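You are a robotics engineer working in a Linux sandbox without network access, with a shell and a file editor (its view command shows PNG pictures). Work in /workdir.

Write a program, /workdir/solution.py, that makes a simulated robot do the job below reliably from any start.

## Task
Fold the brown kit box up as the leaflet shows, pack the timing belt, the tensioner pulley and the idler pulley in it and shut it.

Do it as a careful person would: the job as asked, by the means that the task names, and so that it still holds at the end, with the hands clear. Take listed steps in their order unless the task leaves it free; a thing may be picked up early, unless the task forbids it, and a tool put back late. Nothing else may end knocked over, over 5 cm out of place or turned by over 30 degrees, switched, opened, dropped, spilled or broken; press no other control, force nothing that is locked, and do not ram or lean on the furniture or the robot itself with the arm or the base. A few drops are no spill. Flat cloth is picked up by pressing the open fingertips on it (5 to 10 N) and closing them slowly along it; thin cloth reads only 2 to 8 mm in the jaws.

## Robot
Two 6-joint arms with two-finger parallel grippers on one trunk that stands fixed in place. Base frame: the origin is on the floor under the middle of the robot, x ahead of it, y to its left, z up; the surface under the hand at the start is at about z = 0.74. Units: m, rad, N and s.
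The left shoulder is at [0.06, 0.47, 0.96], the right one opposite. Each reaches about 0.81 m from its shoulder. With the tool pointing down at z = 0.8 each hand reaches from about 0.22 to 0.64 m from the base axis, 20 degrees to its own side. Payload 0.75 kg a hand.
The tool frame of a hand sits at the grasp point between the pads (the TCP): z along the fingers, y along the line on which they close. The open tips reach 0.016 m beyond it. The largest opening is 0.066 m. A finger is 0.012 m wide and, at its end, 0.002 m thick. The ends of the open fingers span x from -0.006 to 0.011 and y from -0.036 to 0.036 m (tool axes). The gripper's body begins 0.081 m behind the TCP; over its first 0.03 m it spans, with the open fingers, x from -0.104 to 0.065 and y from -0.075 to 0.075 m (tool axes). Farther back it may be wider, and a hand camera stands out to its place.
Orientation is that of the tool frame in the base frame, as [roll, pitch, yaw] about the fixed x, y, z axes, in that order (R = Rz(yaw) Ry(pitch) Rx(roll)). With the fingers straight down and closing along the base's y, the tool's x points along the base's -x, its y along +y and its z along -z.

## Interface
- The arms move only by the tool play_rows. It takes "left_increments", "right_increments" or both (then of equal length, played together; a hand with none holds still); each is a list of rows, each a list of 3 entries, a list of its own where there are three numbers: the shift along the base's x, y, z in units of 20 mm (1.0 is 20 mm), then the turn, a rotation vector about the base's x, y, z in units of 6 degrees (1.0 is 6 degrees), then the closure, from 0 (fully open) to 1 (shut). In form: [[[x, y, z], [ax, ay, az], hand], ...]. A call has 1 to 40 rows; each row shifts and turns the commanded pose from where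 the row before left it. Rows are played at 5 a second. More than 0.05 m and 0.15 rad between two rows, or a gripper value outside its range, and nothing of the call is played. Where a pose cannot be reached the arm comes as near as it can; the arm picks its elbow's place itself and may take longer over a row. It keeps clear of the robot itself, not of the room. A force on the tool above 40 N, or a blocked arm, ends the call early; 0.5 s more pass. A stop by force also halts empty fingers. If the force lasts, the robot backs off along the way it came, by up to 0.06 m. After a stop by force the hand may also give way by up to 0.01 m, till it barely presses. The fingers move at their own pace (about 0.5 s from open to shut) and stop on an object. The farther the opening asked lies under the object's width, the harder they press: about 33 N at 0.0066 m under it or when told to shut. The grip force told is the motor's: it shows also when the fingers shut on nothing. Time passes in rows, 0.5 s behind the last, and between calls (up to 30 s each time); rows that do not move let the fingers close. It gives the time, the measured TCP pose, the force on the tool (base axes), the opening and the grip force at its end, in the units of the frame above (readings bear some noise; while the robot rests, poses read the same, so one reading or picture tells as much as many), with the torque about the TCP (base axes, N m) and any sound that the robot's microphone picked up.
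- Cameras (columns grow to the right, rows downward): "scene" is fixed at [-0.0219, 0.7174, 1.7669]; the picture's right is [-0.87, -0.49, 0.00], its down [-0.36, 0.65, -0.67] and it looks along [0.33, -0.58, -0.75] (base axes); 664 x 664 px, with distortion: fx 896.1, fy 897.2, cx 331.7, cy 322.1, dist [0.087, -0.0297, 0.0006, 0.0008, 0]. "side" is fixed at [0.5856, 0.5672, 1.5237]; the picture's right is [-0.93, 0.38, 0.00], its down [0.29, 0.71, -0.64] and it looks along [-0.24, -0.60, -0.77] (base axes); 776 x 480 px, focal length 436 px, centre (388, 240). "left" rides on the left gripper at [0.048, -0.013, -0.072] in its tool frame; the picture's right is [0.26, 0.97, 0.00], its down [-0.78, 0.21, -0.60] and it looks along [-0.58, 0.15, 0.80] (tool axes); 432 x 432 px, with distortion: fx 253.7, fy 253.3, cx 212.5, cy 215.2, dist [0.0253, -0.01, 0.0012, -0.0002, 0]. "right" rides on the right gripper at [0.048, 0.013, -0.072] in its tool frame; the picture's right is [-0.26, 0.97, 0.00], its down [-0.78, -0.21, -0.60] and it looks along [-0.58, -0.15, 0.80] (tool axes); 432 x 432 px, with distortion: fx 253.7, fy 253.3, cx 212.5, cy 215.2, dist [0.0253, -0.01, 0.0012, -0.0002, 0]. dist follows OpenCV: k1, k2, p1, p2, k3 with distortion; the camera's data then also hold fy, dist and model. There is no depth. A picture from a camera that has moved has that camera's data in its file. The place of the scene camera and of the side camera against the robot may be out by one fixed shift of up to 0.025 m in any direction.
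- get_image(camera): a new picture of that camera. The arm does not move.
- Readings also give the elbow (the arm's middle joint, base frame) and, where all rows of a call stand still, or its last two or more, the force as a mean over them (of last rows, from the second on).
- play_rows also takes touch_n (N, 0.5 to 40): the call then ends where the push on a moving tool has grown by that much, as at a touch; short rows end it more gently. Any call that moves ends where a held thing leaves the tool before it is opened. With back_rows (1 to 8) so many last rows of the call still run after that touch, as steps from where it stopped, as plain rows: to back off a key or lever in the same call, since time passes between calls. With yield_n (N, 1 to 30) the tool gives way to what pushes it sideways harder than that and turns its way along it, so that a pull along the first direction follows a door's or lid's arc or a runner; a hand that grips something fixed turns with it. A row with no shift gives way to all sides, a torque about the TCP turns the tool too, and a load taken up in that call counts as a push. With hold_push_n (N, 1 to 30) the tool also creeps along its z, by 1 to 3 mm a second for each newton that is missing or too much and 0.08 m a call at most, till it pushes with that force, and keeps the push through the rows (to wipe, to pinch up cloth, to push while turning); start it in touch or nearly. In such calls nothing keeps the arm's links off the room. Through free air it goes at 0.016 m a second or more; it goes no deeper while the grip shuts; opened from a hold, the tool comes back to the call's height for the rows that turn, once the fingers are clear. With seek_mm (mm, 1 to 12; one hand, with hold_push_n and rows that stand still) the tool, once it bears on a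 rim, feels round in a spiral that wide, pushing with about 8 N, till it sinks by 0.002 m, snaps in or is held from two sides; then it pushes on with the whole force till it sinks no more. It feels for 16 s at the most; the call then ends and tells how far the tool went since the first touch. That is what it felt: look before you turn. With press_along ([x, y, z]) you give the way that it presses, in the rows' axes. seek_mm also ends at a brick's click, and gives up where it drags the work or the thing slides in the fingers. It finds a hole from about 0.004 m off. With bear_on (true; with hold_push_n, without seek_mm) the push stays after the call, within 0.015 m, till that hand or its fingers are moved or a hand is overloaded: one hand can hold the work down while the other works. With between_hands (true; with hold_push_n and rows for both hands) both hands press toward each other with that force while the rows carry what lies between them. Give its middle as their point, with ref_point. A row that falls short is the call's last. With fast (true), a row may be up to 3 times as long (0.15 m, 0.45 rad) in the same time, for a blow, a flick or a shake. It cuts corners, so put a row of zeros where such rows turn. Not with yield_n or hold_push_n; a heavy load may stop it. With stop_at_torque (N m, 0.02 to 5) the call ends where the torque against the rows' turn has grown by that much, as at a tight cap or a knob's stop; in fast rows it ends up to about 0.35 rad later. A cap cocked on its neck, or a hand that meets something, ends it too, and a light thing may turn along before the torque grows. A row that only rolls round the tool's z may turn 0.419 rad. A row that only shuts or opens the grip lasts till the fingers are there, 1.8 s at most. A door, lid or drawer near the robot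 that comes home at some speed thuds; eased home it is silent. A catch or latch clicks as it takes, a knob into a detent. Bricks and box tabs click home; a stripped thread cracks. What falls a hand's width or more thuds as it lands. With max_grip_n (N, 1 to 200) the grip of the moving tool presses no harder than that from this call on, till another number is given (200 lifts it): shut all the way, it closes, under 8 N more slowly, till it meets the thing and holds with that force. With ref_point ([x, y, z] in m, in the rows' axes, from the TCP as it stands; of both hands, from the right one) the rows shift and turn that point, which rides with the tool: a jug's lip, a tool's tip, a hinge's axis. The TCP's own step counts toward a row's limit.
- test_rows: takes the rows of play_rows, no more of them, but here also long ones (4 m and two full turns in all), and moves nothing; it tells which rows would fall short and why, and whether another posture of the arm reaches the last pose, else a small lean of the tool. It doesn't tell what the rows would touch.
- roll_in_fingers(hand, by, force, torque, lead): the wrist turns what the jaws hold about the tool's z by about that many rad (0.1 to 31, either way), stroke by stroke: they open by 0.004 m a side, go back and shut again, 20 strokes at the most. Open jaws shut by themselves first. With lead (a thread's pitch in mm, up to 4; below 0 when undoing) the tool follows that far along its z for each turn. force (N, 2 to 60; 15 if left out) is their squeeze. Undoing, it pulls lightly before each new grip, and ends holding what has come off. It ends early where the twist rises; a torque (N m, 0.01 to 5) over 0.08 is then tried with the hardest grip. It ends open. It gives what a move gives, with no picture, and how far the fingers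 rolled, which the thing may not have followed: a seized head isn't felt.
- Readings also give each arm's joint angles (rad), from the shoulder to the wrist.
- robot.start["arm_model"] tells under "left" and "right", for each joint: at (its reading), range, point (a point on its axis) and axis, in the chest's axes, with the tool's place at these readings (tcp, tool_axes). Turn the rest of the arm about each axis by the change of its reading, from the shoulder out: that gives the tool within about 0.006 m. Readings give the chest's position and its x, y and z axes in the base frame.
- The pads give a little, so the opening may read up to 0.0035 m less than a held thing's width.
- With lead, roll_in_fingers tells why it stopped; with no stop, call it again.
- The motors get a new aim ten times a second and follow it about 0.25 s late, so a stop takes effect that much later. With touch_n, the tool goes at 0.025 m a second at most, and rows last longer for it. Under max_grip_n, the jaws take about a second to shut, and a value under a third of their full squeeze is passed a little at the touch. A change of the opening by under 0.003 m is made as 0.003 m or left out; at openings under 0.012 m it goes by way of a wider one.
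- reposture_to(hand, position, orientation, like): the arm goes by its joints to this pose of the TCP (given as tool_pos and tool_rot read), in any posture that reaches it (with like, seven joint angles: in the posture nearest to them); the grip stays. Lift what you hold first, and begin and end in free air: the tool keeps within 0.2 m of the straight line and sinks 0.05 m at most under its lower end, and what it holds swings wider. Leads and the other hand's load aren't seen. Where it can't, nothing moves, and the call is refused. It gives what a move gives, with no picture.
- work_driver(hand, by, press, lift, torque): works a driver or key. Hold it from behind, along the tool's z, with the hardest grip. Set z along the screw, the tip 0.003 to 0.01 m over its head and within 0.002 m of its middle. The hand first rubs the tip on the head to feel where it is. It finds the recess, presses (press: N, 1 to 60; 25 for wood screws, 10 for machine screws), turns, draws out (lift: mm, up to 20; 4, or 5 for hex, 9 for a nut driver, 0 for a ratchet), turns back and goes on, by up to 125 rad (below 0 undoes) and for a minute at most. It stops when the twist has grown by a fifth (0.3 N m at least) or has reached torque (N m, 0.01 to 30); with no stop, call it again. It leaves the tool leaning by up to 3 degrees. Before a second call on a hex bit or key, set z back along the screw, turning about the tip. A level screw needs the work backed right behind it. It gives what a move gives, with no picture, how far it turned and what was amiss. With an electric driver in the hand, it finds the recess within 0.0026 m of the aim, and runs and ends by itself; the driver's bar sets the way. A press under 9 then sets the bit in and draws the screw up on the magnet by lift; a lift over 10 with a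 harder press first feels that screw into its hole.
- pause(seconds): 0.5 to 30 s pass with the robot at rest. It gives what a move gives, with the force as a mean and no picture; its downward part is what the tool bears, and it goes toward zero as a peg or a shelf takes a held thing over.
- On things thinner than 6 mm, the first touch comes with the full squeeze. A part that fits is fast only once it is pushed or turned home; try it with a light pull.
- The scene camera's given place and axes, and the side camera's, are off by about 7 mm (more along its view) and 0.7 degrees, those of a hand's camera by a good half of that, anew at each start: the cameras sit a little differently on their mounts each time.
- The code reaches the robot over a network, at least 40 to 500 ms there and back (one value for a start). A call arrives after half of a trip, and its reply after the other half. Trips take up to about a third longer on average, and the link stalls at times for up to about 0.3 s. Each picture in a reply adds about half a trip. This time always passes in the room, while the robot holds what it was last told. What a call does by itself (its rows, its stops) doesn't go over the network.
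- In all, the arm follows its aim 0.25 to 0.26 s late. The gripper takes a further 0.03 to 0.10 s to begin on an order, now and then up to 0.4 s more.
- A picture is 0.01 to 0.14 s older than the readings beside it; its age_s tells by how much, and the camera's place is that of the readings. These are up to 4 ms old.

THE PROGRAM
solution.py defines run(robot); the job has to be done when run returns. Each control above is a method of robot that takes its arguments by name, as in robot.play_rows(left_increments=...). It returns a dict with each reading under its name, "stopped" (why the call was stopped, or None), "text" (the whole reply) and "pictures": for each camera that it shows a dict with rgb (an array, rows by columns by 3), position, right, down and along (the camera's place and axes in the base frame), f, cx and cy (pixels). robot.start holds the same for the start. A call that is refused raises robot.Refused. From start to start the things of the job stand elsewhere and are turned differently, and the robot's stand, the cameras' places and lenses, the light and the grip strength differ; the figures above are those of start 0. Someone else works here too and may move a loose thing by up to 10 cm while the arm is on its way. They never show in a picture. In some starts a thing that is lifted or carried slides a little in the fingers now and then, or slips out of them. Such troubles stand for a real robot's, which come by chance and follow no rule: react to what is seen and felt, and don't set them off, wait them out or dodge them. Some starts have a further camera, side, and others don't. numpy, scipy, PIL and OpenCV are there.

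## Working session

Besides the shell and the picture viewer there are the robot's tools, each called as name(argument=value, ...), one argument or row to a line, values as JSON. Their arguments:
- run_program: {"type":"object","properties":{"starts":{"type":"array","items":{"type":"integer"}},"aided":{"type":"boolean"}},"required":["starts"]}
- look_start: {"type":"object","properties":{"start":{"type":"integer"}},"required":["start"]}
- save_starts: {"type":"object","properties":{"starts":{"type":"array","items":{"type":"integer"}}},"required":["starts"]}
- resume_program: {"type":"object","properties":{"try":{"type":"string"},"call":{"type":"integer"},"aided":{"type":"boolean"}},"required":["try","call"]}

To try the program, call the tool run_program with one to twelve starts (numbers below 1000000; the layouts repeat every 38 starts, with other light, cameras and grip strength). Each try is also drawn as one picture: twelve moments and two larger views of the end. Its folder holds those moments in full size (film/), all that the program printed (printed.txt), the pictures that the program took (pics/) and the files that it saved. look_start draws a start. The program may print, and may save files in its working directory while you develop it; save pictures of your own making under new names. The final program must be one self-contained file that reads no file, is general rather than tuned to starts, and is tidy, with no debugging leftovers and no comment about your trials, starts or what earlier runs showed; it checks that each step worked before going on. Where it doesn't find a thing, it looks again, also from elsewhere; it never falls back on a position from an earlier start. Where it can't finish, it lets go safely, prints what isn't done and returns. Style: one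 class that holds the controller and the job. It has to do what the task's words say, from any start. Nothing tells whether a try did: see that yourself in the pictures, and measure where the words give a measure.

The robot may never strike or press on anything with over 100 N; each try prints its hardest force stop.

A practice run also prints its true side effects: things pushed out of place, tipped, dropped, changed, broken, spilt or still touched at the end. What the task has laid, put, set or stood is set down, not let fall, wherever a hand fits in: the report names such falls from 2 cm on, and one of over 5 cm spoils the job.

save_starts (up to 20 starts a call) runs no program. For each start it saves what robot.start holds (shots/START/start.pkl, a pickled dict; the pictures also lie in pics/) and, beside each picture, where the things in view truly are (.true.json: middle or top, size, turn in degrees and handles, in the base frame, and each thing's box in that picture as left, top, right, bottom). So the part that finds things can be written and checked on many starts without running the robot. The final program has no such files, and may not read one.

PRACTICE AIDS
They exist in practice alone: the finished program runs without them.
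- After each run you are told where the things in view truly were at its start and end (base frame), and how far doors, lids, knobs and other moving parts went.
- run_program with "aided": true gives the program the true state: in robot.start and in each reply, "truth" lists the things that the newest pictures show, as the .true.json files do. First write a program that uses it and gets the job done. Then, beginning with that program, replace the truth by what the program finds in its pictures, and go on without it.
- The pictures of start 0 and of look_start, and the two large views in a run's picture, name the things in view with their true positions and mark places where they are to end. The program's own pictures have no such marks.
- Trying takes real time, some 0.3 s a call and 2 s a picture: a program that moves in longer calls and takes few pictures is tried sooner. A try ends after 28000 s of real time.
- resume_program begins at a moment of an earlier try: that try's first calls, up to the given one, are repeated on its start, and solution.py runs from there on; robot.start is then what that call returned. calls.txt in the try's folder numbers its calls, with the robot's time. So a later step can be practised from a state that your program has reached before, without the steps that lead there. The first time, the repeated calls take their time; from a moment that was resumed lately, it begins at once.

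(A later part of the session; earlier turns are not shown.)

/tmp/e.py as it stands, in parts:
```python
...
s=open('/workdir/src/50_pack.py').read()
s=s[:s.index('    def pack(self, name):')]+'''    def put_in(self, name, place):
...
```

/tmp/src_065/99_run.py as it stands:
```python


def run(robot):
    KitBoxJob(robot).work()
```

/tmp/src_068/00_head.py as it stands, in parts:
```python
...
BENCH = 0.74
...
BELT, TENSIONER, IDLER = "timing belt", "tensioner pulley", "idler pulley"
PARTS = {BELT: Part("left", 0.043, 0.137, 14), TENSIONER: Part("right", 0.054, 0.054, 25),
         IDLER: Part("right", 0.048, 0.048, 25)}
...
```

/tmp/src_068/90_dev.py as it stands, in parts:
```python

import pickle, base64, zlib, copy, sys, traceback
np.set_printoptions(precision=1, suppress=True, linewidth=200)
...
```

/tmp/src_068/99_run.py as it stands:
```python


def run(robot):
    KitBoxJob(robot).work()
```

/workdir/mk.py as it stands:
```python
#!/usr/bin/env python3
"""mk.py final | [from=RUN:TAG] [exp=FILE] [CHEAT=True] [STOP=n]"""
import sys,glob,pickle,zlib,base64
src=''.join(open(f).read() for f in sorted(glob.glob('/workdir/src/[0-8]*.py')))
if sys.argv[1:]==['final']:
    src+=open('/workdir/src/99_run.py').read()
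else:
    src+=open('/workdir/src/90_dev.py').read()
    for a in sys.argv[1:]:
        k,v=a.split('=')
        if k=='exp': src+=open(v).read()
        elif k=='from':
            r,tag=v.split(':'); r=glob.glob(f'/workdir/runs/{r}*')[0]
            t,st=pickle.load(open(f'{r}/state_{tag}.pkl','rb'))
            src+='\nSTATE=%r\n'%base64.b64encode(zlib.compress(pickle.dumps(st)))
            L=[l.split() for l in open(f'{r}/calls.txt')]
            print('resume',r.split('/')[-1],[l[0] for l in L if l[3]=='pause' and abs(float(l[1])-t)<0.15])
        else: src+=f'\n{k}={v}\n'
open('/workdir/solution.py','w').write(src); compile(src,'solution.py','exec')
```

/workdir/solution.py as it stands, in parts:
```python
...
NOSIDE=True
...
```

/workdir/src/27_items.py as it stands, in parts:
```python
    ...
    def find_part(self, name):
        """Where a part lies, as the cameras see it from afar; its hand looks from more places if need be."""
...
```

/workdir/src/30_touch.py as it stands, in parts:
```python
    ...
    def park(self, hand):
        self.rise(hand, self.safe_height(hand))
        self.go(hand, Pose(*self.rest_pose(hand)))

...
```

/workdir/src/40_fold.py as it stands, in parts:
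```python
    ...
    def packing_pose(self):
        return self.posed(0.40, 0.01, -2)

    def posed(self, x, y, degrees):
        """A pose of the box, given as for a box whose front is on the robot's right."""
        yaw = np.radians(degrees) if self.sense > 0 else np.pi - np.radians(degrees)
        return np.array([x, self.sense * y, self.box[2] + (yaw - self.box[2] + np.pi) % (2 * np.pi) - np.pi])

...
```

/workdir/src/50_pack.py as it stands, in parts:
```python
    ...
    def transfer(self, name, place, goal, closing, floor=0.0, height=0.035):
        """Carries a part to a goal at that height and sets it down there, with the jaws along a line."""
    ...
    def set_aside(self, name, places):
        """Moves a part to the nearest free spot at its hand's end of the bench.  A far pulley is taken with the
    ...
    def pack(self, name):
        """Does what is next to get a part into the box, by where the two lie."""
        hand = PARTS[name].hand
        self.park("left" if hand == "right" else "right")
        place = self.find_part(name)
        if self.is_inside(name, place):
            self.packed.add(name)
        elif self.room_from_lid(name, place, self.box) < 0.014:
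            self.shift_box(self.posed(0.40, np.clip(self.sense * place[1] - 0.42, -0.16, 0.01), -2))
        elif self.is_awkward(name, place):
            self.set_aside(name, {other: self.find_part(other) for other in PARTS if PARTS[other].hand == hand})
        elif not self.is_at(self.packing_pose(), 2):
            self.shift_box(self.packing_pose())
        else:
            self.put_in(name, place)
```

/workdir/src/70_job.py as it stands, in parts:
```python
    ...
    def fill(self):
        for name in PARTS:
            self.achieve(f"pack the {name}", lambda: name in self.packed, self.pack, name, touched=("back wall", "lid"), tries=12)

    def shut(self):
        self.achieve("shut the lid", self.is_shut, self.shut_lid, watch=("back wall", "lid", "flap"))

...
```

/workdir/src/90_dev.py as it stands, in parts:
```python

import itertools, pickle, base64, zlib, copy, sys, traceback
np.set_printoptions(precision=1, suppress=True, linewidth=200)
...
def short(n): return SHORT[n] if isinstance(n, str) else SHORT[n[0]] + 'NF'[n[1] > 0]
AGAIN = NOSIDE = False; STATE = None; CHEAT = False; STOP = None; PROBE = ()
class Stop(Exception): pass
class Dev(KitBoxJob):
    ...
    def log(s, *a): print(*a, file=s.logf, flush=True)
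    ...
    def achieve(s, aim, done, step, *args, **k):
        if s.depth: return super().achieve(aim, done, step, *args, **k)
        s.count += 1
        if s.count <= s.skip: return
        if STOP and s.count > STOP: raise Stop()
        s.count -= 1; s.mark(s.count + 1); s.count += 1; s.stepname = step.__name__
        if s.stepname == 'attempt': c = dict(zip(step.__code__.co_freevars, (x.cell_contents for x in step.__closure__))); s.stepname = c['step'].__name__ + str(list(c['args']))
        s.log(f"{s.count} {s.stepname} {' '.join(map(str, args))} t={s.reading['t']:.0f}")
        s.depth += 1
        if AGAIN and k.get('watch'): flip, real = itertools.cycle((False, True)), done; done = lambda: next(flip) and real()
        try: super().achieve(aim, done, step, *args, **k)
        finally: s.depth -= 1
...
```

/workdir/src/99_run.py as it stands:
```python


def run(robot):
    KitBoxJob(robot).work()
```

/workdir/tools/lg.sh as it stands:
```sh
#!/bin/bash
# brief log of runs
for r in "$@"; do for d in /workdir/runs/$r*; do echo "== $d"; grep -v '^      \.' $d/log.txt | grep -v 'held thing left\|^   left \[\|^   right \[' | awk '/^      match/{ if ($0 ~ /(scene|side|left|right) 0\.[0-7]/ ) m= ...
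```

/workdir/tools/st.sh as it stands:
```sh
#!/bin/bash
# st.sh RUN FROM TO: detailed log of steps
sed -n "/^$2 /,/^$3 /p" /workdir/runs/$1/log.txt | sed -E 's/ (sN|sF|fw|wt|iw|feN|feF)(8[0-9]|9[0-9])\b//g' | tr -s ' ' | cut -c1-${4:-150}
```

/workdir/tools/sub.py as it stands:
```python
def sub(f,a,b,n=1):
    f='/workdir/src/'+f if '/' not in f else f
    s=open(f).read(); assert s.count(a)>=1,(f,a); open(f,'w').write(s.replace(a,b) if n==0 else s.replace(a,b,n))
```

resume_program(
  try="075_start612",
  call=226,
  aided=true,
)

```text
start 612: the program ran to its end; ended at 610 s after 23 calls; force stops 0; side effects: kit box is still touched; picture: runs/077_start612/film.png
truly, at the start (base frame, m): brown kit box middle [0.396, -0.035, 0.741], turned -1.0 degrees; timing belt middle [0.674, 0.403, 0.751], turned -91.0 degrees; brown kit box inside top [0.396, -0.033, 0.743], turned -1.0 degrees; tensioner pulley middle [0.603, -0.294, 0.751], turned -123.0 degrees; idler pulley middle [0.453, -0.418, 0.751], turned -69.0 degrees; brown kit box inner wall middle [0.393, -0.205, 0.741], turned to 0.0 degrees (shut 90.0, open 0.0); brown kit box wall top middle [0.393, -0.178, 0.741], turned to -0.0 degrees (shut 90.0, open 0.0); brown kit box front wall middle [0.394, -0.151, 0.741], turned to -0.0 degrees (shut 90.0, open 0.0); brown kit box left back ear middle [0.277, 0.082, 0.741], turned to 0.0 degrees (shut 90.0, open 0.0); brown kit box left side middle [0.275, -0.033, 0.741], turned to 0.0 degrees (shut 90.0, open 0.0); brown kit box right front ear middle [0.514, -0.155, 0.741], turned to -0.0 degrees (shut 90.0, open 0.0); brown kit box left front ear middle [0.273, -0.15, 0.741], turned to -0.0 degrees (shut 90.0, open 0.0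); brown kit box back wall middle [0.398, 0.081, 0.741], turned to -0.0 degrees (shut 90.0, open 0.0); brown kit box left lid wing middle [0.289, 0.196, 0.741], turned to 0.0 degrees (shut 90.0, open 0.0); brown kit box lid middle [0.4, 0.191, 0.741], turned to 0.0 degrees (shut 90.0, open 0.0); brown kit box right side middle [0.516, -0.037, 0.741], turned to 0.0 degrees (shut 90.0, open 0.0)
truly, at the end (base frame, m): brown kit box middle [0.415, -0.078, 0.741], turned -2.0 degrees; timing belt middle [0.575, 0.409, 0.751], turned -1.0 degrees; brown kit box inside top [0.415, -0.076, 0.743], turned -2.0 degrees; tensioner pulley middle [0.569, -0.414, 0.751], turned -141.0 degrees; idler pulley middle [0.453, -0.418, 0.751], turned -69.0 degrees; brown kit box front wall middle [0.412, -0.194, 0.742], turned to 0.0 degrees (shut 90.0, open 0.0); brown kit box left front ear middle [0.344, -0.169, 0.767], turned to 80.1 degrees (shut 90.0, open 0.0); brown kit box wall top middle [0.411, -0.221, 0.742], turned to 0.0 degrees (shut 90.0, open 0.0); brown kit box right front ear middle [0.487, -0.173, 0.772], turned to 80.3 degrees (shut 90.0, open 0.0); brown kit box inner wall middle [0.41, -0.248, 0.742], turned to -0.0 degrees (shut 90.0, open 0.0); brown kit box left side middle [0.318, -0.075, 0.766], turned to 87.9 degrees (shut 90.0, open 0.0); brown kit box right side middle [0.517, -0.081, 0.765], turned to 76.2 degrees (shut 90.0, open 0.0); brown kit box left back ear middle [0.347, 0.014, 0.766], turned to 85.3 degrees (shut 90.0, open 0.0); brown kit box right back ear middle [0.493, 0.008, 0.771], turned to 90.3 degrees (shut 90.0, open 0.0); brown kit box back wall middle [0.418, 0.038, 0.741], turned to -0.0 degrees (shut 90.0, open 0.0); brown kit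 box lid middle [0.421, 0.148, 0.741], turned to -0.0 degrees (shut 90.0, open 0.0)
truly, parts that move: brown kit box inner wall turns from 90 (shut) to 0 (open) degrees: 0 at the start, 0 to 0 on the way, -0 at the end; brown kit box wall top turns from 90 (shut) to 0 (open) degrees: -0 at the start, -0 to -0 on the way, 0 at the end; brown kit box front wall turns from 90 (shut) to 0 (open) degrees: -0 at the start, -0 to -0 on the way, 0 at the end; brown kit box left back ear turns from 90 (shut) to 0 (open) degrees: 0 at the start, -29 to 145.1 on the way, 85.3 at the end; brown kit box left side turns from 90 (shut) to 0 (open) degrees: 0 at the start, 0 to 92 on the way, 87.9 at the end; brown kit box right front ear turns from 90 (shut) to 0 (open) degrees: -0 at the start, -0 to 80.3 on the way, 80.3 at the end; brown kit box left front ear turns from 90 (shut) to 0 (open) degrees: -0 at the start, -0 to 80.2 on the way, 80.1 at the end; brown kit box back wall turns from 90 (shut) to 0 (open) degrees: -0 at the start, -0 to -0 on the way, -0 at the end
steps 14
```

```bash
cd /workdir && tools/lg.sh 077
```

```text
== /workdir/runs/077_start612

13 sweep_ear[1]  t=552 | seen [-1  4  0] sF78 beF90 [1 0
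14 sweep_ear[-1]  t=585 | seen [0 0 0] beN83 [0 0
```

```bash
cd /workdir && python3 - <<'EOF'
import sys; sys.path.insert(0,'tools')
from sub import sub
sub('src/90_dev.py','''        s.depth += 1
''','''        s.depth += 1
        if AGAIN and k.get('watch'): flip, real = itertools.cycle((False, True)), done; done = lambda: next(flip) and real()
''')
sub('src/90_dev.py','NOSIDE = False;','AGAIN = NOSIDE = False;')
sub('src/90_dev.py','import pickle, base64,','import itertools, pickle, base64,')
EOF
./mk.py NOSIDE=True AGAIN=True; tail -4 solution.py
```

```text
NOSIDE=True

AGAIN=True
```

run_program(
  starts=[612,218,604,643,637,650],
  aided=true,
)

```text
start 612: the program ran to its end; ended at 1448 s after 616 calls; force stops 0; side effects: none; picture: runs/078_start612/film.png
truly, at the start (base frame, m): brown kit box middle [0.396, -0.035, 0.741], turned -1.0 degrees; timing belt middle [0.674, 0.403, 0.751], turned -91.0 degrees; brown kit box inside top [0.396, -0.033, 0.743], turned -1.0 degrees; tensioner pulley middle [0.603, -0.294, 0.751], turned -123.0 degrees; idler pulley middle [0.453, -0.418, 0.751], turned -69.0 degrees; brown kit box inner wall middle [0.393, -0.205, 0.741], turned to 0.0 degrees (shut 90.0, open 0.0); brown kit box wall top middle [0.393, -0.178, 0.741], turned to -0.0 degrees (shut 90.0, open 0.0); brown kit box front wall middle [0.394, -0.151, 0.741], turned to -0.0 degrees (shut 90.0, open 0.0); brown kit box left back ear middle [0.277, 0.082, 0.741], turned to 0.0 degrees (shut 90.0, open 0.0); brown kit box left side middle [0.275, -0.033, 0.741], turned to 0.0 degrees (shut 90.0, open 0.0); brown kit box right front ear middle [0.514, -0.155, 0.741], turned to -0.0 degrees (shut 90.0, open 0.0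); brown kit box left front ear middle [0.273, -0.15, 0.741], turned to -0.0 degrees (shut 90.0, open 0.0); brown kit box back wall middle [0.398, 0.081, 0.741], turned to -0.0 degrees (shut 90.0, open 0.0); brown kit box left lid wing middle [0.289, 0.196, 0.741], turned to 0.0 degrees (shut 90.0, open 0.0); brown kit box lid middle [0.4, 0.191, 0.741], turned to 0.0 degrees (shut 90.0, open 0.0); brown kit box right side middle [0.516, -0.037, 0.741], turned to 0.0 degrees (shut 90.0, open 0.0)
truly, at the end (base frame, m): brown kit box middle [0.392, 0.002, 0.741], turned -2.0 degrees; timing belt middle [0.393, 0.039, 0.754], turned -2.0 degrees; brown kit box inside top [0.392, 0.004, 0.743], turned -2.0 degrees; tensioner pulley middle [0.353, -0.029, 0.754], turned -60.0 degrees; idler pulley middle [0.429, -0.03, 0.754], turned 11.0 degrees; brown kit box wall top middle [0.389, -0.086, 0.79], turned to 83.5 degrees (shut 90.0, open 0.0); brown kit box right front ear middle [0.456, -0.089, 0.766], turned to 89.6 degrees (shut 90.0, open 0.0); brown kit box front wall middle [0.388, -0.089, 0.766], turned to 89.4 degrees (shut 90.0, open 0.0); brown kit box inner wall middle [0.389, -0.082, 0.767], turned to 95.6 degrees (shut 90.0, open 0.0); brown kit box lid flap middle [0.389, -0.078, 0.767], turned to 86.0 degrees (shut 90.0, open 0.0); brown kit box left front ear middle [0.321, -0.083, 0.765], turned to 89.6 degrees (shut 90.0, open 0.0); brown kit box lid middle [0.393, 0.009, 0.788], turned to 93.7 degrees (shut 90.0, open 0.0); brown kit box right lid wing middle [0.485, 0.003, 0.769], turned to 87.8 degrees (shut 90.0, open 0.0); brown kit box right side middle [0.489, -0.002, 0.766], turned to 89.6 degrees (shut 90.0, open 0.0); brown kit box left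 lid wing middle [0.302, 0.011, 0.769], turned to 94.2 degrees (shut 90.0, open 0.0); brown kit box left side middle [0.296, 0.007, 0.766], turned to 90.3 degrees (shut 90.0, open 0.0)
truly, parts that move: brown kit box inner wall turns from 90 (shut) to 0 (open) degrees: 0 at the start, 0 to 100.2 on the way, 95.6 at the end; brown kit box wall top turns from 90 (shut) to 0 (open) degrees: -0 at the start, -0 to 98.3 on the way, 83.5 at the end; brown kit box front wall turns from 90 (shut) to 0 (open) degrees: -0 at the start, -0 to 90.6 on the way, 89.4 at the end; brown kit box left back ear turns from 90 (shut) to 0 (open) degrees: 0 at the start, -74.3 to 145.3 on the way, 89.4 at the end; brown kit box left side turns from 90 (shut) to 0 (open) degrees: 0 at the start, 0 to 159.5 on the way, 90.3 at the end; brown kit box right front ear turns from 90 (shut) to 0 (open) degrees: -0 at the start, -24.3 to 139.5 on the way, 89.6 at the end; brown kit box left front ear turns from 90 (shut) to 0 (open) degrees: -0 at the start, -74.4 to 140.5 on the way, 89.6 at the end; brown kit box back wall turns from 90 (shut) to 0 (open) degrees: -0 at the start, -0.4 to 90.5 on the way, 87.4 at the end
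The box is folded, packed and shut.
steps 26

start 218: the program ran to its end; ended at 1498 s after 591 calls; force stops 0; side effects: none; picture: runs/078_start218/film.png
truly, at the start (base frame, m): brown kit box middle [0.451, 0.019, 0.741], turned 179.0 degrees; timing belt middle [0.513, 0.352, 0.751], turned 62.0 degrees; brown kit box inside top [0.451, 0.017, 0.743], turned 179.0 degrees; tensioner pulley middle [0.412, -0.47, 0.751], turned -178.0 degrees; idler pulley middle [0.532, -0.422, 0.751], turned 115.0 degrees; brown kit box right side middle [0.331, 0.021, 0.741], turned to 0.0 degrees (shut 90.0, open 0.0); brown kit box right front ear middle [0.332, 0.138, 0.741], turned to -0.0 degrees (shut 90.0, open 0.0); brown kit box front wall middle [0.453, 0.135, 0.741], turned to -0.0 degrees (shut 90.0, open 0.0); brown kit box lid flap middle [0.447, -0.313, 0.741], turned to 0.0 degrees (shut 90.0, open 0.0); brown kit box wall top middle [0.453, 0.162, 0.741], turned to -0.0 degrees (shut 90.0, open 0.0); brown kit box inner wall middle [0.453, 0.189, 0.741], turned to 0.0 degrees (shut 90.0, open 0.0); brown kit box right back ear middle [0.329, -0.095, 0.741], turned to 0.0 degrees (shut 90.0, open 0.0); brown kit box lid middle [0.448, -0.207, 0.741], turned to 0.0 degrees (shut 90.0, open 0.0); brown kit box back wall middle [0.45, -0.097, 0.741], turned to -0.0 degrees (shut 90.0, open 0.0); brown kit box left lid wing middle [0.559, -0.212, 0.741], turned to 0.0 degrees (shut 90.0, open 0.0); brown kit box right lid wing middle [0.338, -0.209, 0.741], turned to 0.0 degrees (shut 90.0, open 0.0)
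truly, at the end (base frame, m): brown kit box middle [0.398, -0.006, 0.741], turned -178.0 degrees; timing belt middle [0.398, 0.023, 0.754], turned 2.0 degrees; brown kit box inside top [0.398, -0.008, 0.743], turned -178.0 degrees; tensioner pulley middle [0.356, -0.042, 0.754], turned -85.0 degrees; idler pulley middle [0.438, -0.038, 0.754], turned -159.0 degrees; brown kit box wall top middle [0.395, 0.082, 0.79], turned to 81.9 degrees (shut 90.0, open 0.0); brown kit box left front ear middle [0.463, 0.085, 0.766], turned to 89.6 degrees (shut 90.0, open 0.0); brown kit box front wall middle [0.395, 0.086, 0.766], turned to 89.5 degrees (shut 90.0, open 0.0); brown kit box inner wall middle [0.395, 0.079, 0.767], turned to 97.2 degrees (shut 90.0, open 0.0); brown kit box lid flap middle [0.395, 0.075, 0.768], turned to 89.5 degrees (shut 90.0, open 0.0); brown kit box right front ear middle [0.328, 0.08, 0.765], turned to 89.6 degrees (shut 90.0, open 0.0); brown kit box lid middle [0.398, -0.011, 0.788], turned to 90.7 degrees (shut 90.0, open 0.0); brown kit box left lid wing middle [0.489, -0.005, 0.77], turned to 92.7 degrees (shut 90.0, open 0.0); brown kit box left side middle [0.495, -0.003, 0.766], turned to 89.2 degrees (shut 90.0, open 0.0); brown kit box right lid wing middle [0.307, -0.011, 0.77], turned to 94.3 degrees (shut 90.0, open 0.0); brown kit box right side middle [0.302, -0.009, 0.766], turned to 90.4 degrees (shut 90.0, open 0.0)
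truly, parts that move: brown kit box right side turns from 90 (shut) to 0 (open) degrees: 0 at the start, 0 to 159.1 on the way, 90.4 at the end; brown kit box right front ear turns from 90 (shut) to 0 (open) degrees: -0 at the start, -73.2 to 139.9 on the way, 89.6 at the end; brown kit box front wall turns from 90 (shut) to 0 (open) degrees: -0 at the start, -0 to 90.6 on the way, 89.5 at the end; brown kit box lid flap turns from 90 (shut) to 0 (open) degrees: 0 at the start, -3.9 to 111.8 on the way, 89.5 at the end; brown kit box wall top turns from 90 (shut) to 0 (open) degrees: -0 at the start, -0 to 98.2 on the way, 81.9 at the end; brown kit box inner wall turns from 90 (shut) to 0 (open) degrees: 0 at the start, 0 to 109.1 on the way, 97.2 at the end; brown kit box right back ear turns from 90 (shut) to 0 (open) degrees: 0 at the start, -73 to 147.2 on the way, 89.6 at the end; brown kit box lid turns from 90 (shut) to 0 (open) degrees: 0 at the start, -1.1 to 90.7 on the way, 90.7 at the end
The box is folded, packed and shut.
steps 26

start 604: the program ran to its end; ended at 1407 s after 612 calls; force stops 0; side effects: none; picture: runs/078_start604/film.png
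truly, at the start (base frame, m): brown kit box middle [0.424, -0.199, 0.741], turned 12.0 degrees; timing belt middle [0.448, 0.366, 0.751], turned 127.0 degrees; brown kit box inside top [0.423, -0.198, 0.743], turned 12.0 degrees; tensioner pulley middle [0.529, -0.491, 0.751], turned 116.0 degrees; idler pulley middle [0.432, -0.442, 0.751], turned -100.0 degrees; brown kit box left front ear middle [0.331, -0.34, 0.741], turned to -0.0 degrees (shut 90.0, open 0.0); brown kit box left lid wing middle [0.266, 0.001, 0.741], turned to 0.0 degrees (shut 90.0, open 0.0); brown kit box left side middle [0.306, -0.225, 0.741], turned to 0.0 degrees (shut 90.0, open 0.0); brown kit box left back ear middle [0.281, -0.112, 0.741], turned to 0.0 degrees (shut 90.0, open 0.0); brown kit box lid middle [0.375, 0.022, 0.741], turned to 0.0 degrees (shut 90.0, open 0.0); brown kit box front wall middle [0.449, -0.312, 0.741], turned to -0.0 degrees (shut 90.0, open 0.0); brown kit box wall top middle [0.455, -0.339, 0.741], turned to -0.0 degrees (shut 90.0, open 0.0); brown kit box back wall middle [0.399, -0.086, 0.741], turned to -0.0 degrees (shut 90.0, open 0.0); brown kit box inner wall middle [0.46, -0.365, 0.741], turned to 0.0 degrees (shut 90.0, open 0.0); brown kit box lid flap middle [0.353, 0.125, 0.741], turned to 0.0 degrees (shut 90.0, open 0.0); brown kit box right lid wing middle [0.483, 0.049, 0.741], turned to 0.0 degrees (shut 90.0, open 0.0)
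truly, at the end (base frame, m): brown kit box middle [0.398, 0.0, 0.741], turned -2.0 degrees; timing belt middle [0.393, 0.041, 0.754], turned 178.0 degrees; tensioner pulley middle [0.359, -0.031, 0.754], turned -154.0 degrees; idler pulley middle [0.436, -0.03, 0.754], turned -16.0 degrees; brown kit box wall top middle [0.395, -0.089, 0.79], turned to 81.1 degrees (shut 90.0, open 0.0); brown kit box front wall middle [0.395, -0.092, 0.766], turned to 89.5 degrees (shut 90.0, open 0.0); brown kit box inner wall middle [0.395, -0.085, 0.767], turned to 97.9 degrees (shut 90.0, open 0.0); brown kit box lid flap middle [0.395, -0.081, 0.765], turned to 88.6 degrees (shut 90.0, open 0.0); brown kit box left front ear middle [0.328, -0.086, 0.766], turned to 89.6 degrees (shut 90.0, open 0.0); brown kit box lid middle [0.399, 0.005, 0.787], turned to 91.6 degrees (shut 90.0, open 0.0); brown kit box right lid wing middle [0.49, -0.001, 0.768], turned to 90.7 degrees (shut 90.0, open 0.0); brown kit box right side middle [0.495, -0.004, 0.766], turned to 89.3 degrees (shut 90.0, open 0.0); brown kit box left lid wing middle [0.307, 0.006, 0.768], turned to 91.7 degrees (shut 90.0, open 0.0); brown kit box left side middle [0.302, 0.004, 0.766], turned to 90.0 degrees (shut 90.0, open 0.0); brown kit box right back ear middle [0.472, 0.085, 0.766], turned to 89.6 degrees (shut 90.0, open 0.0); brown kit box back wall middle [0.402, 0.091, 0.766], turned to 90.0 degrees (shut 90.0, open 0.0)
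truly, parts that move: brown kit box left front ear turns from 90 (shut) to 0 (open) degrees: -0 at the start, -75.9 to 140.2 on the way, 89.6 at the end; brown kit box left lid wing turns from 90 (shut) to 0 (open) degrees: 0 at the start, 0 to 160.8 on the way, 91.7 at the end; brown kit box left side turns from 90 (shut) to 0 (open) degrees: 0 at the start, 0 to 159.9 on the way, 90 at the end; brown kit box left back ear turns from 90 (shut) to 0 (open) degrees: 0 at the start, -75.8 to 147 on the way, 89.6 at the end; brown kit box lid turns from 90 (shut) to 0 (open) degrees: 0 at the start, -1.3 to 91.6 on the way, 91.6 at the end; brown kit box front wall turns from 90 (shut) to 0 (open) degrees: -0 at the start, -0.2 to 90.5 on the way, 89.5 at the end; brown kit box wall top turns from 90 (shut) to 0 (open) degrees: -0 at the start, -0 to 98.2 on the way, 81.1 at the end; brown kit box back wall turns from 90 (shut) to 0 (open) degrees: -0 at the start, -0.6 to 90.5 on the way, 90 at the end
Trouble on the way to pack the timing belt: the timing belt is no longer where it was.
The box is folded, packed and shut.
steps 26

start 643: the program ran to its end; ended at 2089 s after 1036 calls; force stops 0; side effects: none; picture: runs/078_start643/film.png
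truly, at the start (base frame, m): brown kit box middle [0.432, 0.006, 0.741], turned 160.0 degrees; timing belt middle [0.56, 0.5, 0.751], turned -67.0 degrees; brown kit box inside top [0.431, 0.005, 0.743], turned 160.0 degrees; tensioner pulley middle [0.455, -0.364, 0.751], turned 130.0 degrees; idler pulley middle [0.634, -0.261, 0.751], turned -114.0 degrees; brown kit box right front ear middle [0.359, 0.158, 0.741], turned to -0.0 degrees (shut 90.0, open 0.0); brown kit box wall top middle [0.481, 0.141, 0.741], turned to -0.0 degrees (shut 90.0, open 0.0); brown kit box front wall middle [0.472, 0.115, 0.741], turned to -0.0 degrees (shut 90.0, open 0.0); brown kit box inner wall middle [0.491, 0.166, 0.741], turned to 0.0 degrees (shut 90.0, open 0.0); brown kit box right side middle [0.319, 0.048, 0.741], turned to 0.0 degrees (shut 90.0, open 0.0); brown kit box left front ear middle [0.586, 0.075, 0.741], turned to -0.0 degrees (shut 90.0, open 0.0); brown kit box lid middle [0.353, -0.206, 0.741], turned to 0.0 degrees (shut 90.0, open 0.0); brown kit box right lid wing middle [0.248, -0.17, 0.741], turned to 0.0 degrees (shut 90.0, open 0.0); brown kit box back wall middle [0.392, -0.102, 0.741], turned to -0.0 degrees (shut 90.0, open 0.0); brown kit box right back ear middle [0.279, -0.06, 0.741], turned to 0.0 degrees (shut 90.0, open 0.0); brown kit box left side middle [0.545, -0.035, 0.741], turned to 0.0 degrees (shut 90.0, open 0.0)
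truly, at the end (base frame, m): brown kit box middle [0.399, -0.008, 0.741], turned -178.0 degrees; timing belt middle [0.394, 0.021, 0.754], turned 1.0 degrees; brown kit box inside top [0.399, -0.01, 0.743], turned -178.0 degrees; tensioner pulley middle [0.362, -0.044, 0.754], turned -163.0 degrees; idler pulley middle [0.659, -0.367, 0.751], turned -133.0 degrees; brown kit box lid flap middle [0.406, -0.253, 0.912], turned to 63.5 degrees (shut 90.0, open 0.0); brown kit box right lid wing middle [0.313, -0.19, 0.848], turned to 92.6 degrees (shut 90.0, open 0.0); brown kit box lid middle [0.404, -0.199, 0.833], turned to 6.5 degrees (shut 90.0, open 0.0); brown kit box left lid wing middle [0.497, -0.185, 0.848], turned to 87.6 degrees (shut 90.0, open 0.0); brown kit box back wall middle [0.402, -0.119, 0.757], turned to 38.6 degrees (shut 90.0, open 0.0); brown kit box right back ear middle [0.332, -0.101, 0.766], turned to 85.2 degrees (shut 90.0, open 0.0); compound bottle middle [0.375, 0.855, 0.79], turned -90.0 degrees; glaze bottle middle [0.305, 0.86, 0.795], turned -90.0 degrees; brown kit box wall top middle [0.396, 0.08, 0.79], turned to 84.2 degrees (shut 90.0, open 0.0); brown kit box right front ear middle [0.329, 0.078, 0.766], turned to 89.6 degrees (shut 90.0, open 0.0); brown kit box front wall middle [0.396, 0.083, 0.766], turned to 89.4 degrees (shut 90.0, open 0.0)
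truly, parts that move: brown kit box right front ear turns from 90 (shut) to 0 (open) degrees: -0 at the start, -73.5 to 140.7 on the way, 89.6 at the end; brown kit box wall top turns from 90 (shut) to 0 (open) degrees: -0 at the start, -0 to 98.3 on the way, 84.2 at the end; brown kit box front wall turns from 90 (shut) to 0 (open) degrees: -0 at the start, -0 to 90.6 on the way, 89.4 at the end; brown kit box inner wall turns from 90 (shut) to 0 (open) degrees: 0 at the start, 0 to 109.1 on the way, 94.9 at the end; brown kit box right side turns from 90 (shut) to 0 (open) degrees: 0 at the start, 0 to 159.2 on the way, 89.4 at the end; brown kit box left front ear turns from 90 (shut) to 0 (open) degrees: -0 at the start, -24.3 to 139.3 on the way, 89.6 at the end; brown kit box lid turns from 90 (shut) to 0 (open) degrees: 0 at the start, -1.1 to 20.6 on the way, 6.5 at the end; brown kit box right lid wing turns from 90 (shut) to 0 (open) degrees: 0 at the start, -0.2 to 160 on the way, 92.6 at the end
Trouble on the way to pack the idler pulley: the idler pulley is no longer where it was.
Trouble on the way to pack the idler pulley: the tensioner pulley isn't to be seen.
Trouble on the way to pack the idler pulley: the tensioner pulley isn't to be seen.
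Trouble on the way to pack the idler pulley: the tensioner pulley isn't to be seen.
Trouble on the way to pack the idler pulley: the tensioner pulley isn't to be seen.
Trouble on the way to pack the idler pulley: the tensioner pulley isn't to be seen.
Trouble on the way to pack the idler pulley: the tensioner pulley isn't to be seen.
Trouble on the way to pack the idler pulley: the tensioner pulley isn't to be seen.
Trouble on the way to pack the idler pulley: the tensioner pulley isn't to be seen.
Trouble on the way to pack the idler pulley: the tensioner pulley isn't to be seen.
Trouble on the way to pack the idler pulley: the tensioner pulley isn't to be seen.
Trouble on the way to pack the idler pulley: the tensioner pulley isn't to be seen.
Gave up: could not pack the idler pulley. Not done: packing the parts; shutting the lid.
steps 25

start 637: the program ran to its end; ended at 1229 s after 580 calls; force stops 0; side effects: none; picture: runs/078_start637/film.png
truly, at the start (base frame, m): brown kit box middle [0.407, 0.063, 0.741], turned -168.0 degrees; timing belt middle [0.453, 0.44, 0.751], turned -13.0 degrees; brown kit box inside top [0.407, 0.061, 0.743], turned -168.0 degrees; tensioner pulley middle [0.506, -0.424, 0.751], turned -118.0 degrees; idler pulley middle [0.373, -0.327, 0.751], turned -103.0 degrees; brown kit box right lid wing middle [0.346, -0.185, 0.741], turned to 0.0 degrees (shut 90.0, open 0.0); brown kit box lid middle [0.454, -0.158, 0.741], turned to 0.0 degrees (shut 90.0, open 0.0); brown kit box lid flap middle [0.476, -0.262, 0.741], turned to 0.0 degrees (shut 90.0, open 0.0); brown kit box right back ear middle [0.313, -0.075, 0.741], turned to 0.0 degrees (shut 90.0, open 0.0); brown kit box back wall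 middle [0.431, -0.05, 0.741], turned to -0.0 degrees (shut 90.0, open 0.0); brown kit box right front ear middle [0.264, 0.152, 0.741], turned to -0.0 degrees (shut 90.0, open 0.0); brown kit box front wall middle [0.382, 0.176, 0.741], turned to -0.0 degrees (shut 90.0, open 0.0); brown kit box left lid wing middle [0.563, -0.138, 0.741], turned to 0.0 degrees (shut 90.0, open 0.0); brown kit box wall top middle [0.376, 0.203, 0.741], turned to -0.0 degrees (shut 90.0, open 0.0); brown kit box inner wall middle [0.371, 0.229, 0.741], turned to 0.0 degrees (shut 90.0, open 0.0); brown kit box right side middle [0.289, 0.038, 0.741], turned to 0.0 degrees (shut 90.0, open 0.0)
truly, at the end (base frame, m): brown kit box middle [0.398, -0.005, 0.741], turned -178.0 degrees; timing belt middle [0.396, 0.02, 0.754], turned 2.0 degrees; brown kit box inside top [0.398, -0.006, 0.743], turned -178.0 degrees; tensioner pulley middle [0.356, -0.044, 0.754], turned -32.0 degrees; idler pulley middle [0.435, -0.043, 0.754], turned -47.0 degrees; brown kit box wall top middle [0.395, 0.084, 0.79], turned to 82.8 degrees (shut 90.0, open 0.0); brown kit box left front ear middle [0.462, 0.086, 0.766], turned to 89.6 degrees (shut 90.0, open 0.0); brown kit box front wall middle [0.395, 0.087, 0.766], turned to 89.4 degrees (shut 90.0, open 0.0); brown kit box inner wall middle [0.395, 0.08, 0.767], turned to 96.3 degrees (shut 90.0, open 0.0); brown kit box lid flap middle [0.395, 0.077, 0.765], turned to 88.8 degrees (shut 90.0, open 0.0); brown kit box right front ear middle [0.327, 0.081, 0.766], turned to 89.6 degrees (shut 90.0, open 0.0); brown kit box lid middle [0.398, -0.01, 0.787], turned to 91.5 degrees (shut 90.0, open 0.0); brown kit box left lid wing middle [0.491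, -0.004, 0.768], turned to 87.8 degrees (shut 90.0, open 0.0); brown kit box left side middle [0.494, -0.001, 0.766], turned to 89.6 degrees (shut 90.0, open 0.0); brown kit box right lid wing middle [0.307, -0.01, 0.769], turned to 92.5 degrees (shut 90.0, open 0.0); brown kit box right side middle [0.301, -0.008, 0.766], turned to 89.3 degrees (shut 90.0, open 0.0)
truly, parts that move: brown kit box right lid wing turns from 90 (shut) to 0 (open) degrees: 0 at the start, -0.4 to 156.1 on the way, 92.5 at the end; brown kit box lid turns from 90 (shut) to 0 (open) degrees: 0 at the start, -1.1 to 91.5 on the way, 91.5 at the end; brown kit box lid flap turns from 90 (shut) to 0 (open) degrees: 0 at the start, -3.6 to 112.1 on the way, 88.8 at the end; brown kit box right back ear turns from 90 (shut) to 0 (open) degrees: 0 at the start, -64 to 150.6 on the way, 89.6 at the end; brown kit box back wall turns from 90 (shut) to 0 (open) degrees: -0 at the start, -0.2 to 90.5 on the way, 90 at the end; brown kit box right front ear turns from 90 (shut) to 0 (open) degrees: -0 at the start, -64 to 139.5 on the way, 89.6 at the end; brown kit box front wall turns from 90 (shut) to 0 (open) degrees: -0 at the start, -0.2 to 90.6 on the way, 89.4 at the end; brown kit box left lid wing turns from 90 (shut) to 0 (open) degrees: 0 at the start, 0 to 147.2 on the way, 87.8 at the end
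The box is folded, packed and shut.
steps 26

start 650: the program ran to its end; ended at 1368 s after 619 calls; force stops 0; side effects: none; picture: runs/078_start650/film.png
truly, at the start (base frame, m): brown kit box middle [0.396, -0.035, 0.741], turned -1.0 degrees; timing belt middle [0.674, 0.403, 0.751], turned -91.0 degrees; brown kit box inside top [0.396, -0.033, 0.743], turned -1.0 degrees; tensioner pulley middle [0.603, -0.294, 0.751], turned -123.0 degrees; idler pulley middle [0.453, -0.418, 0.751], turned -69.0 degrees; brown kit box left back ear middle [0.277, 0.082, 0.741], turned to 0.0 degrees (shut 90.0, open 0.0); brown kit box back wall middle [0.398, 0.081, 0.741], turned to -0.0 degrees (shut 90.0, open 0.0); brown kit box inner wall middle [0.393, -0.205, 0.741], turned to 0.0 degrees (shut 90.0, open 0.0); brown kit box left lid wing middle [0.289, 0.196, 0.741], turned to 0.0 degrees (shut 90.0, open 0.0); brown kit box wall top middle [0.393, -0.178, 0.741], turned to -0.0 degrees (shut 90.0, open 0.0); brown kit box lid middle [0.4, 0.191, 0.741], turned to 0.0 degrees (shut 90.0, open 0.0); brown kit box front wall middle [0.394, -0.151, 0.741], turned to -0.0 degrees (shut 90.0, open 0.0); brown kit box left front ear middle [0.273, -0.15, 0.741], turned to -0.0 degrees (shut 90.0, open 0.0); brown kit box left side middle [0.275, -0.033, 0.741], turned to 0.0 degrees (shut 90.0, open 0.0); brown kit box right back ear middle [0.518, 0.078, 0.741], turned to 0.0 degrees (shut 90.0, open 0.0); brown kit box right lid wing middle [0.51, 0.192, 0.741], turned to 0.0 degrees (shut 90.0, open 0.0)
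truly, at the end (base frame, m): brown kit box middle [0.393, 0.002, 0.741], turned -3.0 degrees; timing belt middle [0.395, 0.038, 0.754], turned -4.0 degrees; brown kit box inside top [0.393, 0.003, 0.743], turned -3.0 degrees; tensioner pulley middle [0.355, -0.029, 0.754], turned -61.0 degrees; idler pulley middle [0.432, -0.029, 0.754], turned 10.0 degrees; brown kit box wall top middle [0.388, -0.087, 0.79], turned to 81.3 degrees (shut 90.0, open 0.0); brown kit box right front ear middle [0.455, -0.091, 0.766], turned to 89.6 degrees (shut 90.0, open 0.0); brown kit box front wall middle [0.388, -0.09, 0.766], turned to 89.5 degrees (shut 90.0, open 0.0); brown kit box inner wall middle [0.388, -0.083, 0.767], turned to 97.7 degrees (shut 90.0, open 0.0); brown kit box lid flap middle [0.388, -0.079, 0.767], turned to 89.2 degrees (shut 90.0, open 0.0); brown kit box left front ear middle [0.321, -0.083, 0.765], turned to 89.6 degrees (shut 90.0, open 0.0); brown kit box lid middle [0.393, 0.007, 0.788], turned to 91.0 degrees (shut 90.0, open 0.0); brown kit box right lid wing middle [0.485, -0.002, 0.769], turned to 90.1 degrees (shut 90.0, open 0.0); brown kit box right side middle [0.49, -0.004, 0.766], turned to 89.2 degrees (shut 90.0, open 0.0); brown kit box left lid wing middle [0.303, 0.009, 0.769], turned to 95.1 degrees (shut 90.0, open 0.0); brown kit box left side middle [0.297, 0.007, 0.766], turned to 90.2 degrees (shut 90.0, open 0.0)
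truly, parts that move: brown kit box left back ear turns from 90 (shut) to 0 (open) degrees: 0 at the start, -75.6 to 146 on the way, 89.6 at the end; brown kit box back wall turns from 90 (shut) to 0 (open) degrees: -0 at the start, -0.7 to 90.5 on the way, 90 at the end; brown kit box inner wall turns from 90 (shut) to 0 (open) degrees: 0 at the start, 0 to 109.4 on the way, 97.7 at the end; brown kit box left lid wing turns from 90 (shut) to 0 (open) degrees: 0 at the start, 0 to 160.7 on the way, 95.1 at the end; brown kit box wall top turns from 90 (shut) to 0 (open) degrees: -0 at the start, -0 to 98.2 on the way, 81.3 at the end; brown kit box lid turns from 90 (shut) to 0 (open) degrees: 0 at the start, -1.1 to 91 on the way, 91 at the end; brown kit box front wall turns from 90 (shut) to 0 (open) degrees: -0 at the start, -0 to 90.6 on the way, 89.5 at the end; brown kit box left front ear turns from 90 (shut) to 0 (open) degrees: -0 at the start, -75.7 to 140.4 on the way, 89.6 at the end
The box is folded, packed and shut.
steps 26
```

```bash
cd /workdir && python3 - <<'EOF'
import re,glob
for d in sorted(glob.glob('runs/078_*')):
    print('==',d); step=''; seen=[]
    for l in list(open(d+'/log.txt'))+['99 end']:
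        if l[0].isdigit():
            bad=lambda s:[m[0] for m in re.finditer(r'([a-zA-Z]+)(-?\d+)\((-?\d+)\)',s) if abs(int(m[2])-int(m[3]))>8 and m[1] not in ('wt','iw','flap')]
            if any(bad(s) for s in seen) or len(seen)>2: print(' ',step,[bad(s) for s in seen][:6])
            step=l.split(' t=')[0]; seen=[]
        elif l.startswith('   seen'): seen.append(l)
EOF
tools/st.sh 078_start643 25 26 170 | grep -v '^ *\.' | head -14; tools/st.sh 078_start612 16 17 170 | cut -c1-120
```

```text
== runs/078_start218
  10 sweep_side[1]  [['beF-26(-8)'], []]
  13 sweep_ear[1]  [['beF137(87)'], ['beF139(87)']]
  14 sweep_ear[-1]  [['beF139(87)'], ['beF138(87)']]
  15 lift_front[]  [['beF132(87)'], ['beF138(87)']]
  16 lock_front  [['feN99(90)', 'beF138(86)'], ['feN100(90)', 'beF140(86)']]
  26 shut_lid  [['wN82(94)'], ['wN82(94)', 'wF82(93)']]
== runs/078_start604
  10 sweep_side[1]  [['beF45(-8)'], []]
  11 turn_ear[1]  [['beF4(-8)'], []]
  12 turn_ear[-1]  [['beF5(-8)'], []]
  16 lock_front  [[], ['feF81(90)']]
  21 pinch_wing[-1]  [['lid-2(7)', 'wN101(92)'], ['lid-2(7)']]
  26 shut_lid  [['wN82(92)'], ['wN82(92)', 'wF82(91)']]
== runs/078_start612
  16 lock_front  [['feN100(90)', 'feF99(90)'], []]
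  20 pinch_wing[1]  [[], [], [], []]
  26 shut_lid  [[], ['wF78(88)']]
== runs/078_start637
== runs/078_start643
  8 pick_up_ear[1]  [[], [], [], []]
  20 pinch_wing[1]  [[], [], [], []]
  25 pack idler pulley [[], [], [], [], [], []]
== runs/078_start650
  8 pick_up_ear[1]  [[], [], [], []]
  26 shut_lid  [['wF80(90)'], ['wF80(90)']]
25 pack idler pulley t=1369
 match idler pulley right 0.92 [ 579.5 -411. 0. ] [-5.5 0.2]
 match idler pulley right 0.95 [ 581. -411. 0.] [-4. 0.2]
 match idler pulley right 0.00 [ 605. -450. 0.] [-54. -79.8]
 TROUBLE the idler pulley is no longer where it was ['pack:1426', 'put_in:1406', 'transfer:1320']
 seen [0 0 0] bw40 lid5 [0 0
 match idler pulley right 0.89 [ 653. -370.5 0. ] [-6. -0.3]
 match tensioner pulley right 0.00 [ 500. -270. 0.] [ 138. -222.8]
 match tensioner pulley scene 0.39 [360.5 -48. 0. ] [-1.5 -0.8]
 match tensioner pulley right 0.18 [507.5 -69. 0. ] [145.5 -21.8]
 match tensioner pulley scene 0.40 [360.5 -48. 0. ] [-1.5 -0.8]
 match tensioner pulley right 0.00 [ 500. -270. 0.] [ 138. -222.8]
 match tensioner pulley scene 0.41 [735.5 124.5 0. ] [373.5 171.7]
 match tensioner pulley right 0.31 [ 434. -160.5 0. ] [ 72. -113.3]
16 lock_front t=778
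 .pin:777 B[14. 55.8 14.1] e[-1. 0.7 0.1] F[-4 4 1] g0.0 | box [ 0 -1] -0 fw19 beN85 sF76 beF89
 .pin:778 B[14.1 55.1 4.1] e[-0.8 0.1 -0.8] F[-3 5 21] g0.0 | box [ 0 -1] -0 fw19 beN85 sF76 beF89
 .roll_front:1014 F[ 0.2 -210.7 14. ] e[ 0.1 -0.6 1. ] F[-2 1 2] g0.0 | box [ 0 -1] -0 fw19 beN85 sF76 beF89
 .roll_front:1015 F[ 0.9 -120.3 73.2] e[0.9 0.1 0.6] F[-5 -4 2] g47.2 | box [ 1 -1] -0 wt7 iw6 beN85 sF76 beF89
 .roll_front:1016 F[ 1.9 -73.3 23. ] e[ 1.8 -0.7 2. ] F[-3 -4 7] g43.6 | box [ 1 -1] -0 iw22 beN85 beF89
 >> stopped in row 3 (right hand): the held thing left the tool; the commanded pose is now the measured one
 .roll_front:1024 F[ 2.9 -79.2 10.2] e[ 3. -0.8 -1.2] F[-4 -7 7] g29.2 | box [ 1 -1] -0 iw54 beN85 beF89
 .roll_front:1025 F[ 4. -79.3 4.7] e[ 3.9 -1.1 -2.3] F[-4 -7 6] g28.8 | box [ 1 -1] -0 iw57 beN85 beF89
 .seat_tabs:1032 F[ 3.2 -86.2 4.4] e[ 3.2 2. -2.6] F[ 6 4 -4] g14.8 | box [ 1 -1] -0 wt72 iw100 beN85 beF89
 >> heard: click, click
 .seat_tabs:1036 F[ 3.2 -89.4 3.6] e[ 3.2 -1.1 -3.4] F[-4 -6 3] g8.6 | box [ 0 -1] -0 iw100 beN85 beF89
 .seat_tabs:1042 F[ 1. -85.1 20.2] e[ 1. 3.2 -3.8] F[ 1 1 -3] g65.9 | box [ 1 -1] -0 beN85 beF89
 seen [ 0 -1 0] wt55(80)(99) feN100(90)(90) [1 0
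 seen [-3 4 0](80) iw104(99)(90)(90) [0 0
17 raise_back[] t=830
```

```bash
cd /workdir && python3 - <<'EOF'
import sys; sys.path.insert(0,'tools')
from sub import sub
sub('src/50_pack.py','''            self.set_aside(name, {other: self.find_part(other) for other in PARTS if PARTS[other].hand == hand})
''','''            neighbours = [other for other in PARTS if PARTS[other].hand == hand and other not in {name, *self.packed}]
            self.set_aside(name, {name: place, **{other: self.find_part(other) for other in neighbours}})
''')
EOF
cat > /tmp/exp_under.py <<'EOF'

def experiment(s):
    s.skip = s.count = 0
    name = BELT if s.sense > 0 else TENSIONER
    s.achieve('x', None, s.shift_box, s.posed(0.40, -0.12, -2))
    s.park(s.front)
    s.achieve('x', None, lambda: s.transfer(name, s.find_part(name), np.array([0.43, s.sense * 0.315, BENCH]), V))
    s.achieve('x', None, s.shift_box, s.packing_pose())
    s.fill(); s.shut()
EOF
./mk.py NOSIDE=True from=078_start643:25
```

```text
resume 078_start643 ['593']
```

resume_program(
  try="078_start643",
  call=593,
  aided=true,
)

```text
start 643: the program ran to its end; ended at 1561 s after 93 calls; force stops 0; side effects: none; picture: runs/079_start643/film.png
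truly, at the start (base frame, m): brown kit box middle [0.432, 0.006, 0.741], turned 160.0 degrees; timing belt middle [0.56, 0.5, 0.751], turned -67.0 degrees; brown kit box inside top [0.431, 0.005, 0.743], turned 160.0 degrees; tensioner pulley middle [0.455, -0.364, 0.751], turned 130.0 degrees; idler pulley middle [0.634, -0.261, 0.751], turned -114.0 degrees; brown kit box right front ear middle [0.359, 0.158, 0.741], turned to -0.0 degrees (shut 90.0, open 0.0); brown kit box wall top middle [0.481, 0.141, 0.741], turned to -0.0 degrees (shut 90.0, open 0.0); brown kit box front wall middle [0.472, 0.115, 0.741], turned to -0.0 degrees (shut 90.0, open 0.0); brown kit box inner wall middle [0.491, 0.166, 0.741], turned to 0.0 degrees (shut 90.0, open 0.0); brown kit box right side middle [0.319, 0.048, 0.741], turned to 0.0 degrees (shut 90.0, open 0.0); brown kit box left front ear middle [0.586, 0.075, 0.741], turned to -0.0 degrees (shut 90.0, open 0.0); brown kit box lid middle [0.353, -0.206, 0.741], turned to 0.0 degrees (shut 90.0, open 0.0); brown kit box right lid wing middle [0.248, -0.17, 0.741], turned to 0.0 degrees (shut 90.0, open 0.0); brown kit box back wall middle [0.392, -0.102, 0.741], turned to -0.0 degrees (shut 90.0, open 0.0); brown kit box right back ear middle [0.279, -0.06, 0.741], turned to 0.0 degrees (shut 90.0, open 0.0); brown kit box left side middle [0.545, -0.035, 0.741], turned to 0.0 degrees (shut 90.0, open 0.0)
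truly, at the end (base frame, m): brown kit box middle [0.398, -0.001, 0.741], turned -178.0 degrees; timing belt middle [0.393, 0.029, 0.754], turned 2.0 degrees; brown kit box inside top [0.398, -0.002, 0.743], turned -178.0 degrees; tensioner pulley middle [0.361, -0.037, 0.754], turned -162.0 degrees; idler pulley middle [0.441, -0.036, 0.754], turned -57.0 degrees; brown kit box wall top middle [0.395, 0.088, 0.79], turned to 84.2 degrees (shut 90.0, open 0.0); brown kit box front wall middle [0.395, 0.091, 0.766], turned to 89.4 degrees (shut 90.0, open 0.0); brown kit box inner wall middle [0.395, 0.084, 0.767], turned to 94.9 degrees (shut 90.0, open 0.0); brown kit box lid flap middle [0.395, 0.08, 0.763], turned to 87.9 degrees (shut 90.0, open 0.0); brown kit box right front ear middle [0.328, 0.085, 0.766], turned to 89.6 degrees (shut 90.0, open 0.0); brown kit box left front ear middle [0.462, 0.09, 0.766], turned to 89.6 degrees (shut 90.0, open 0.0); brown kit box lid middle [0.399, -0.006, 0.786], turned to 92.3 degrees (shut 90.0, open 0.0); brown kit box right lid wing middle [0.307, -0.007, 0.767], turned to 92.6 degrees (shut 90.0, open 0.0); brown kit box right side middle [0.302, -0.004, 0.766], turned to 89.4 degrees (shut 90.0, open 0.0); brown kit box left lid wing middle [0.491, 0.0, 0.767], turned to 87.8 degrees (shut 90.0, open 0.0); brown kit box left side middle [0.495, 0.003, 0.766], turned to 89.9 degrees (shut 90.0, open 0.0)
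truly, parts that move: brown kit box right front ear turns from 90 (shut) to 0 (open) degrees: -0 at the start, -73.5 to 140.7 on the way, 89.6 at the end; brown kit box wall top turns from 90 (shut) to 0 (open) degrees: -0 at the start, -0 to 98.3 on the way, 84.2 at the end; brown kit box front wall turns from 90 (shut) to 0 (open) degrees: -0 at the start, -0 to 90.6 on the way, 89.4 at the end; brown kit box inner wall turns from 90 (shut) to 0 (open) degrees: 0 at the start, 0 to 109.1 on the way, 94.9 at the end; brown kit box right side turns from 90 (shut) to 0 (open) degrees: 0 at the start, 0 to 159.2 on the way, 89.4 at the end; brown kit box left front ear turns from 90 (shut) to 0 (open) degrees: -0 at the start, -24.3 to 139.3 on the way, 89.6 at the end; brown kit box lid turns from 90 (shut) to 0 (open) degrees: 0 at the start, -1.1 to 92.3 on the way, 92.3 at the end; brown kit box right lid wing turns from 90 (shut) to 0 (open) degrees: 0 at the start, -0.2 to 160 on the way, 92.6 at the end
Trouble on the way to pack the idler pulley: the idler pulley is no longer where it was.
The box is folded, packed and shut.
steps 26
```

```bash
cd /workdir && ./mk.py NOSIDE=True from=078_start650:23 exp=/tmp/exp_under.py; cp solution.py /tmp/sol_650.py; ./mk.py NOSIDE=True from=078_start637:23 exp=/tmp/exp_under.py
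```

```text
resume 078_start650 ['515']
resume 078_start637 ['476']
```

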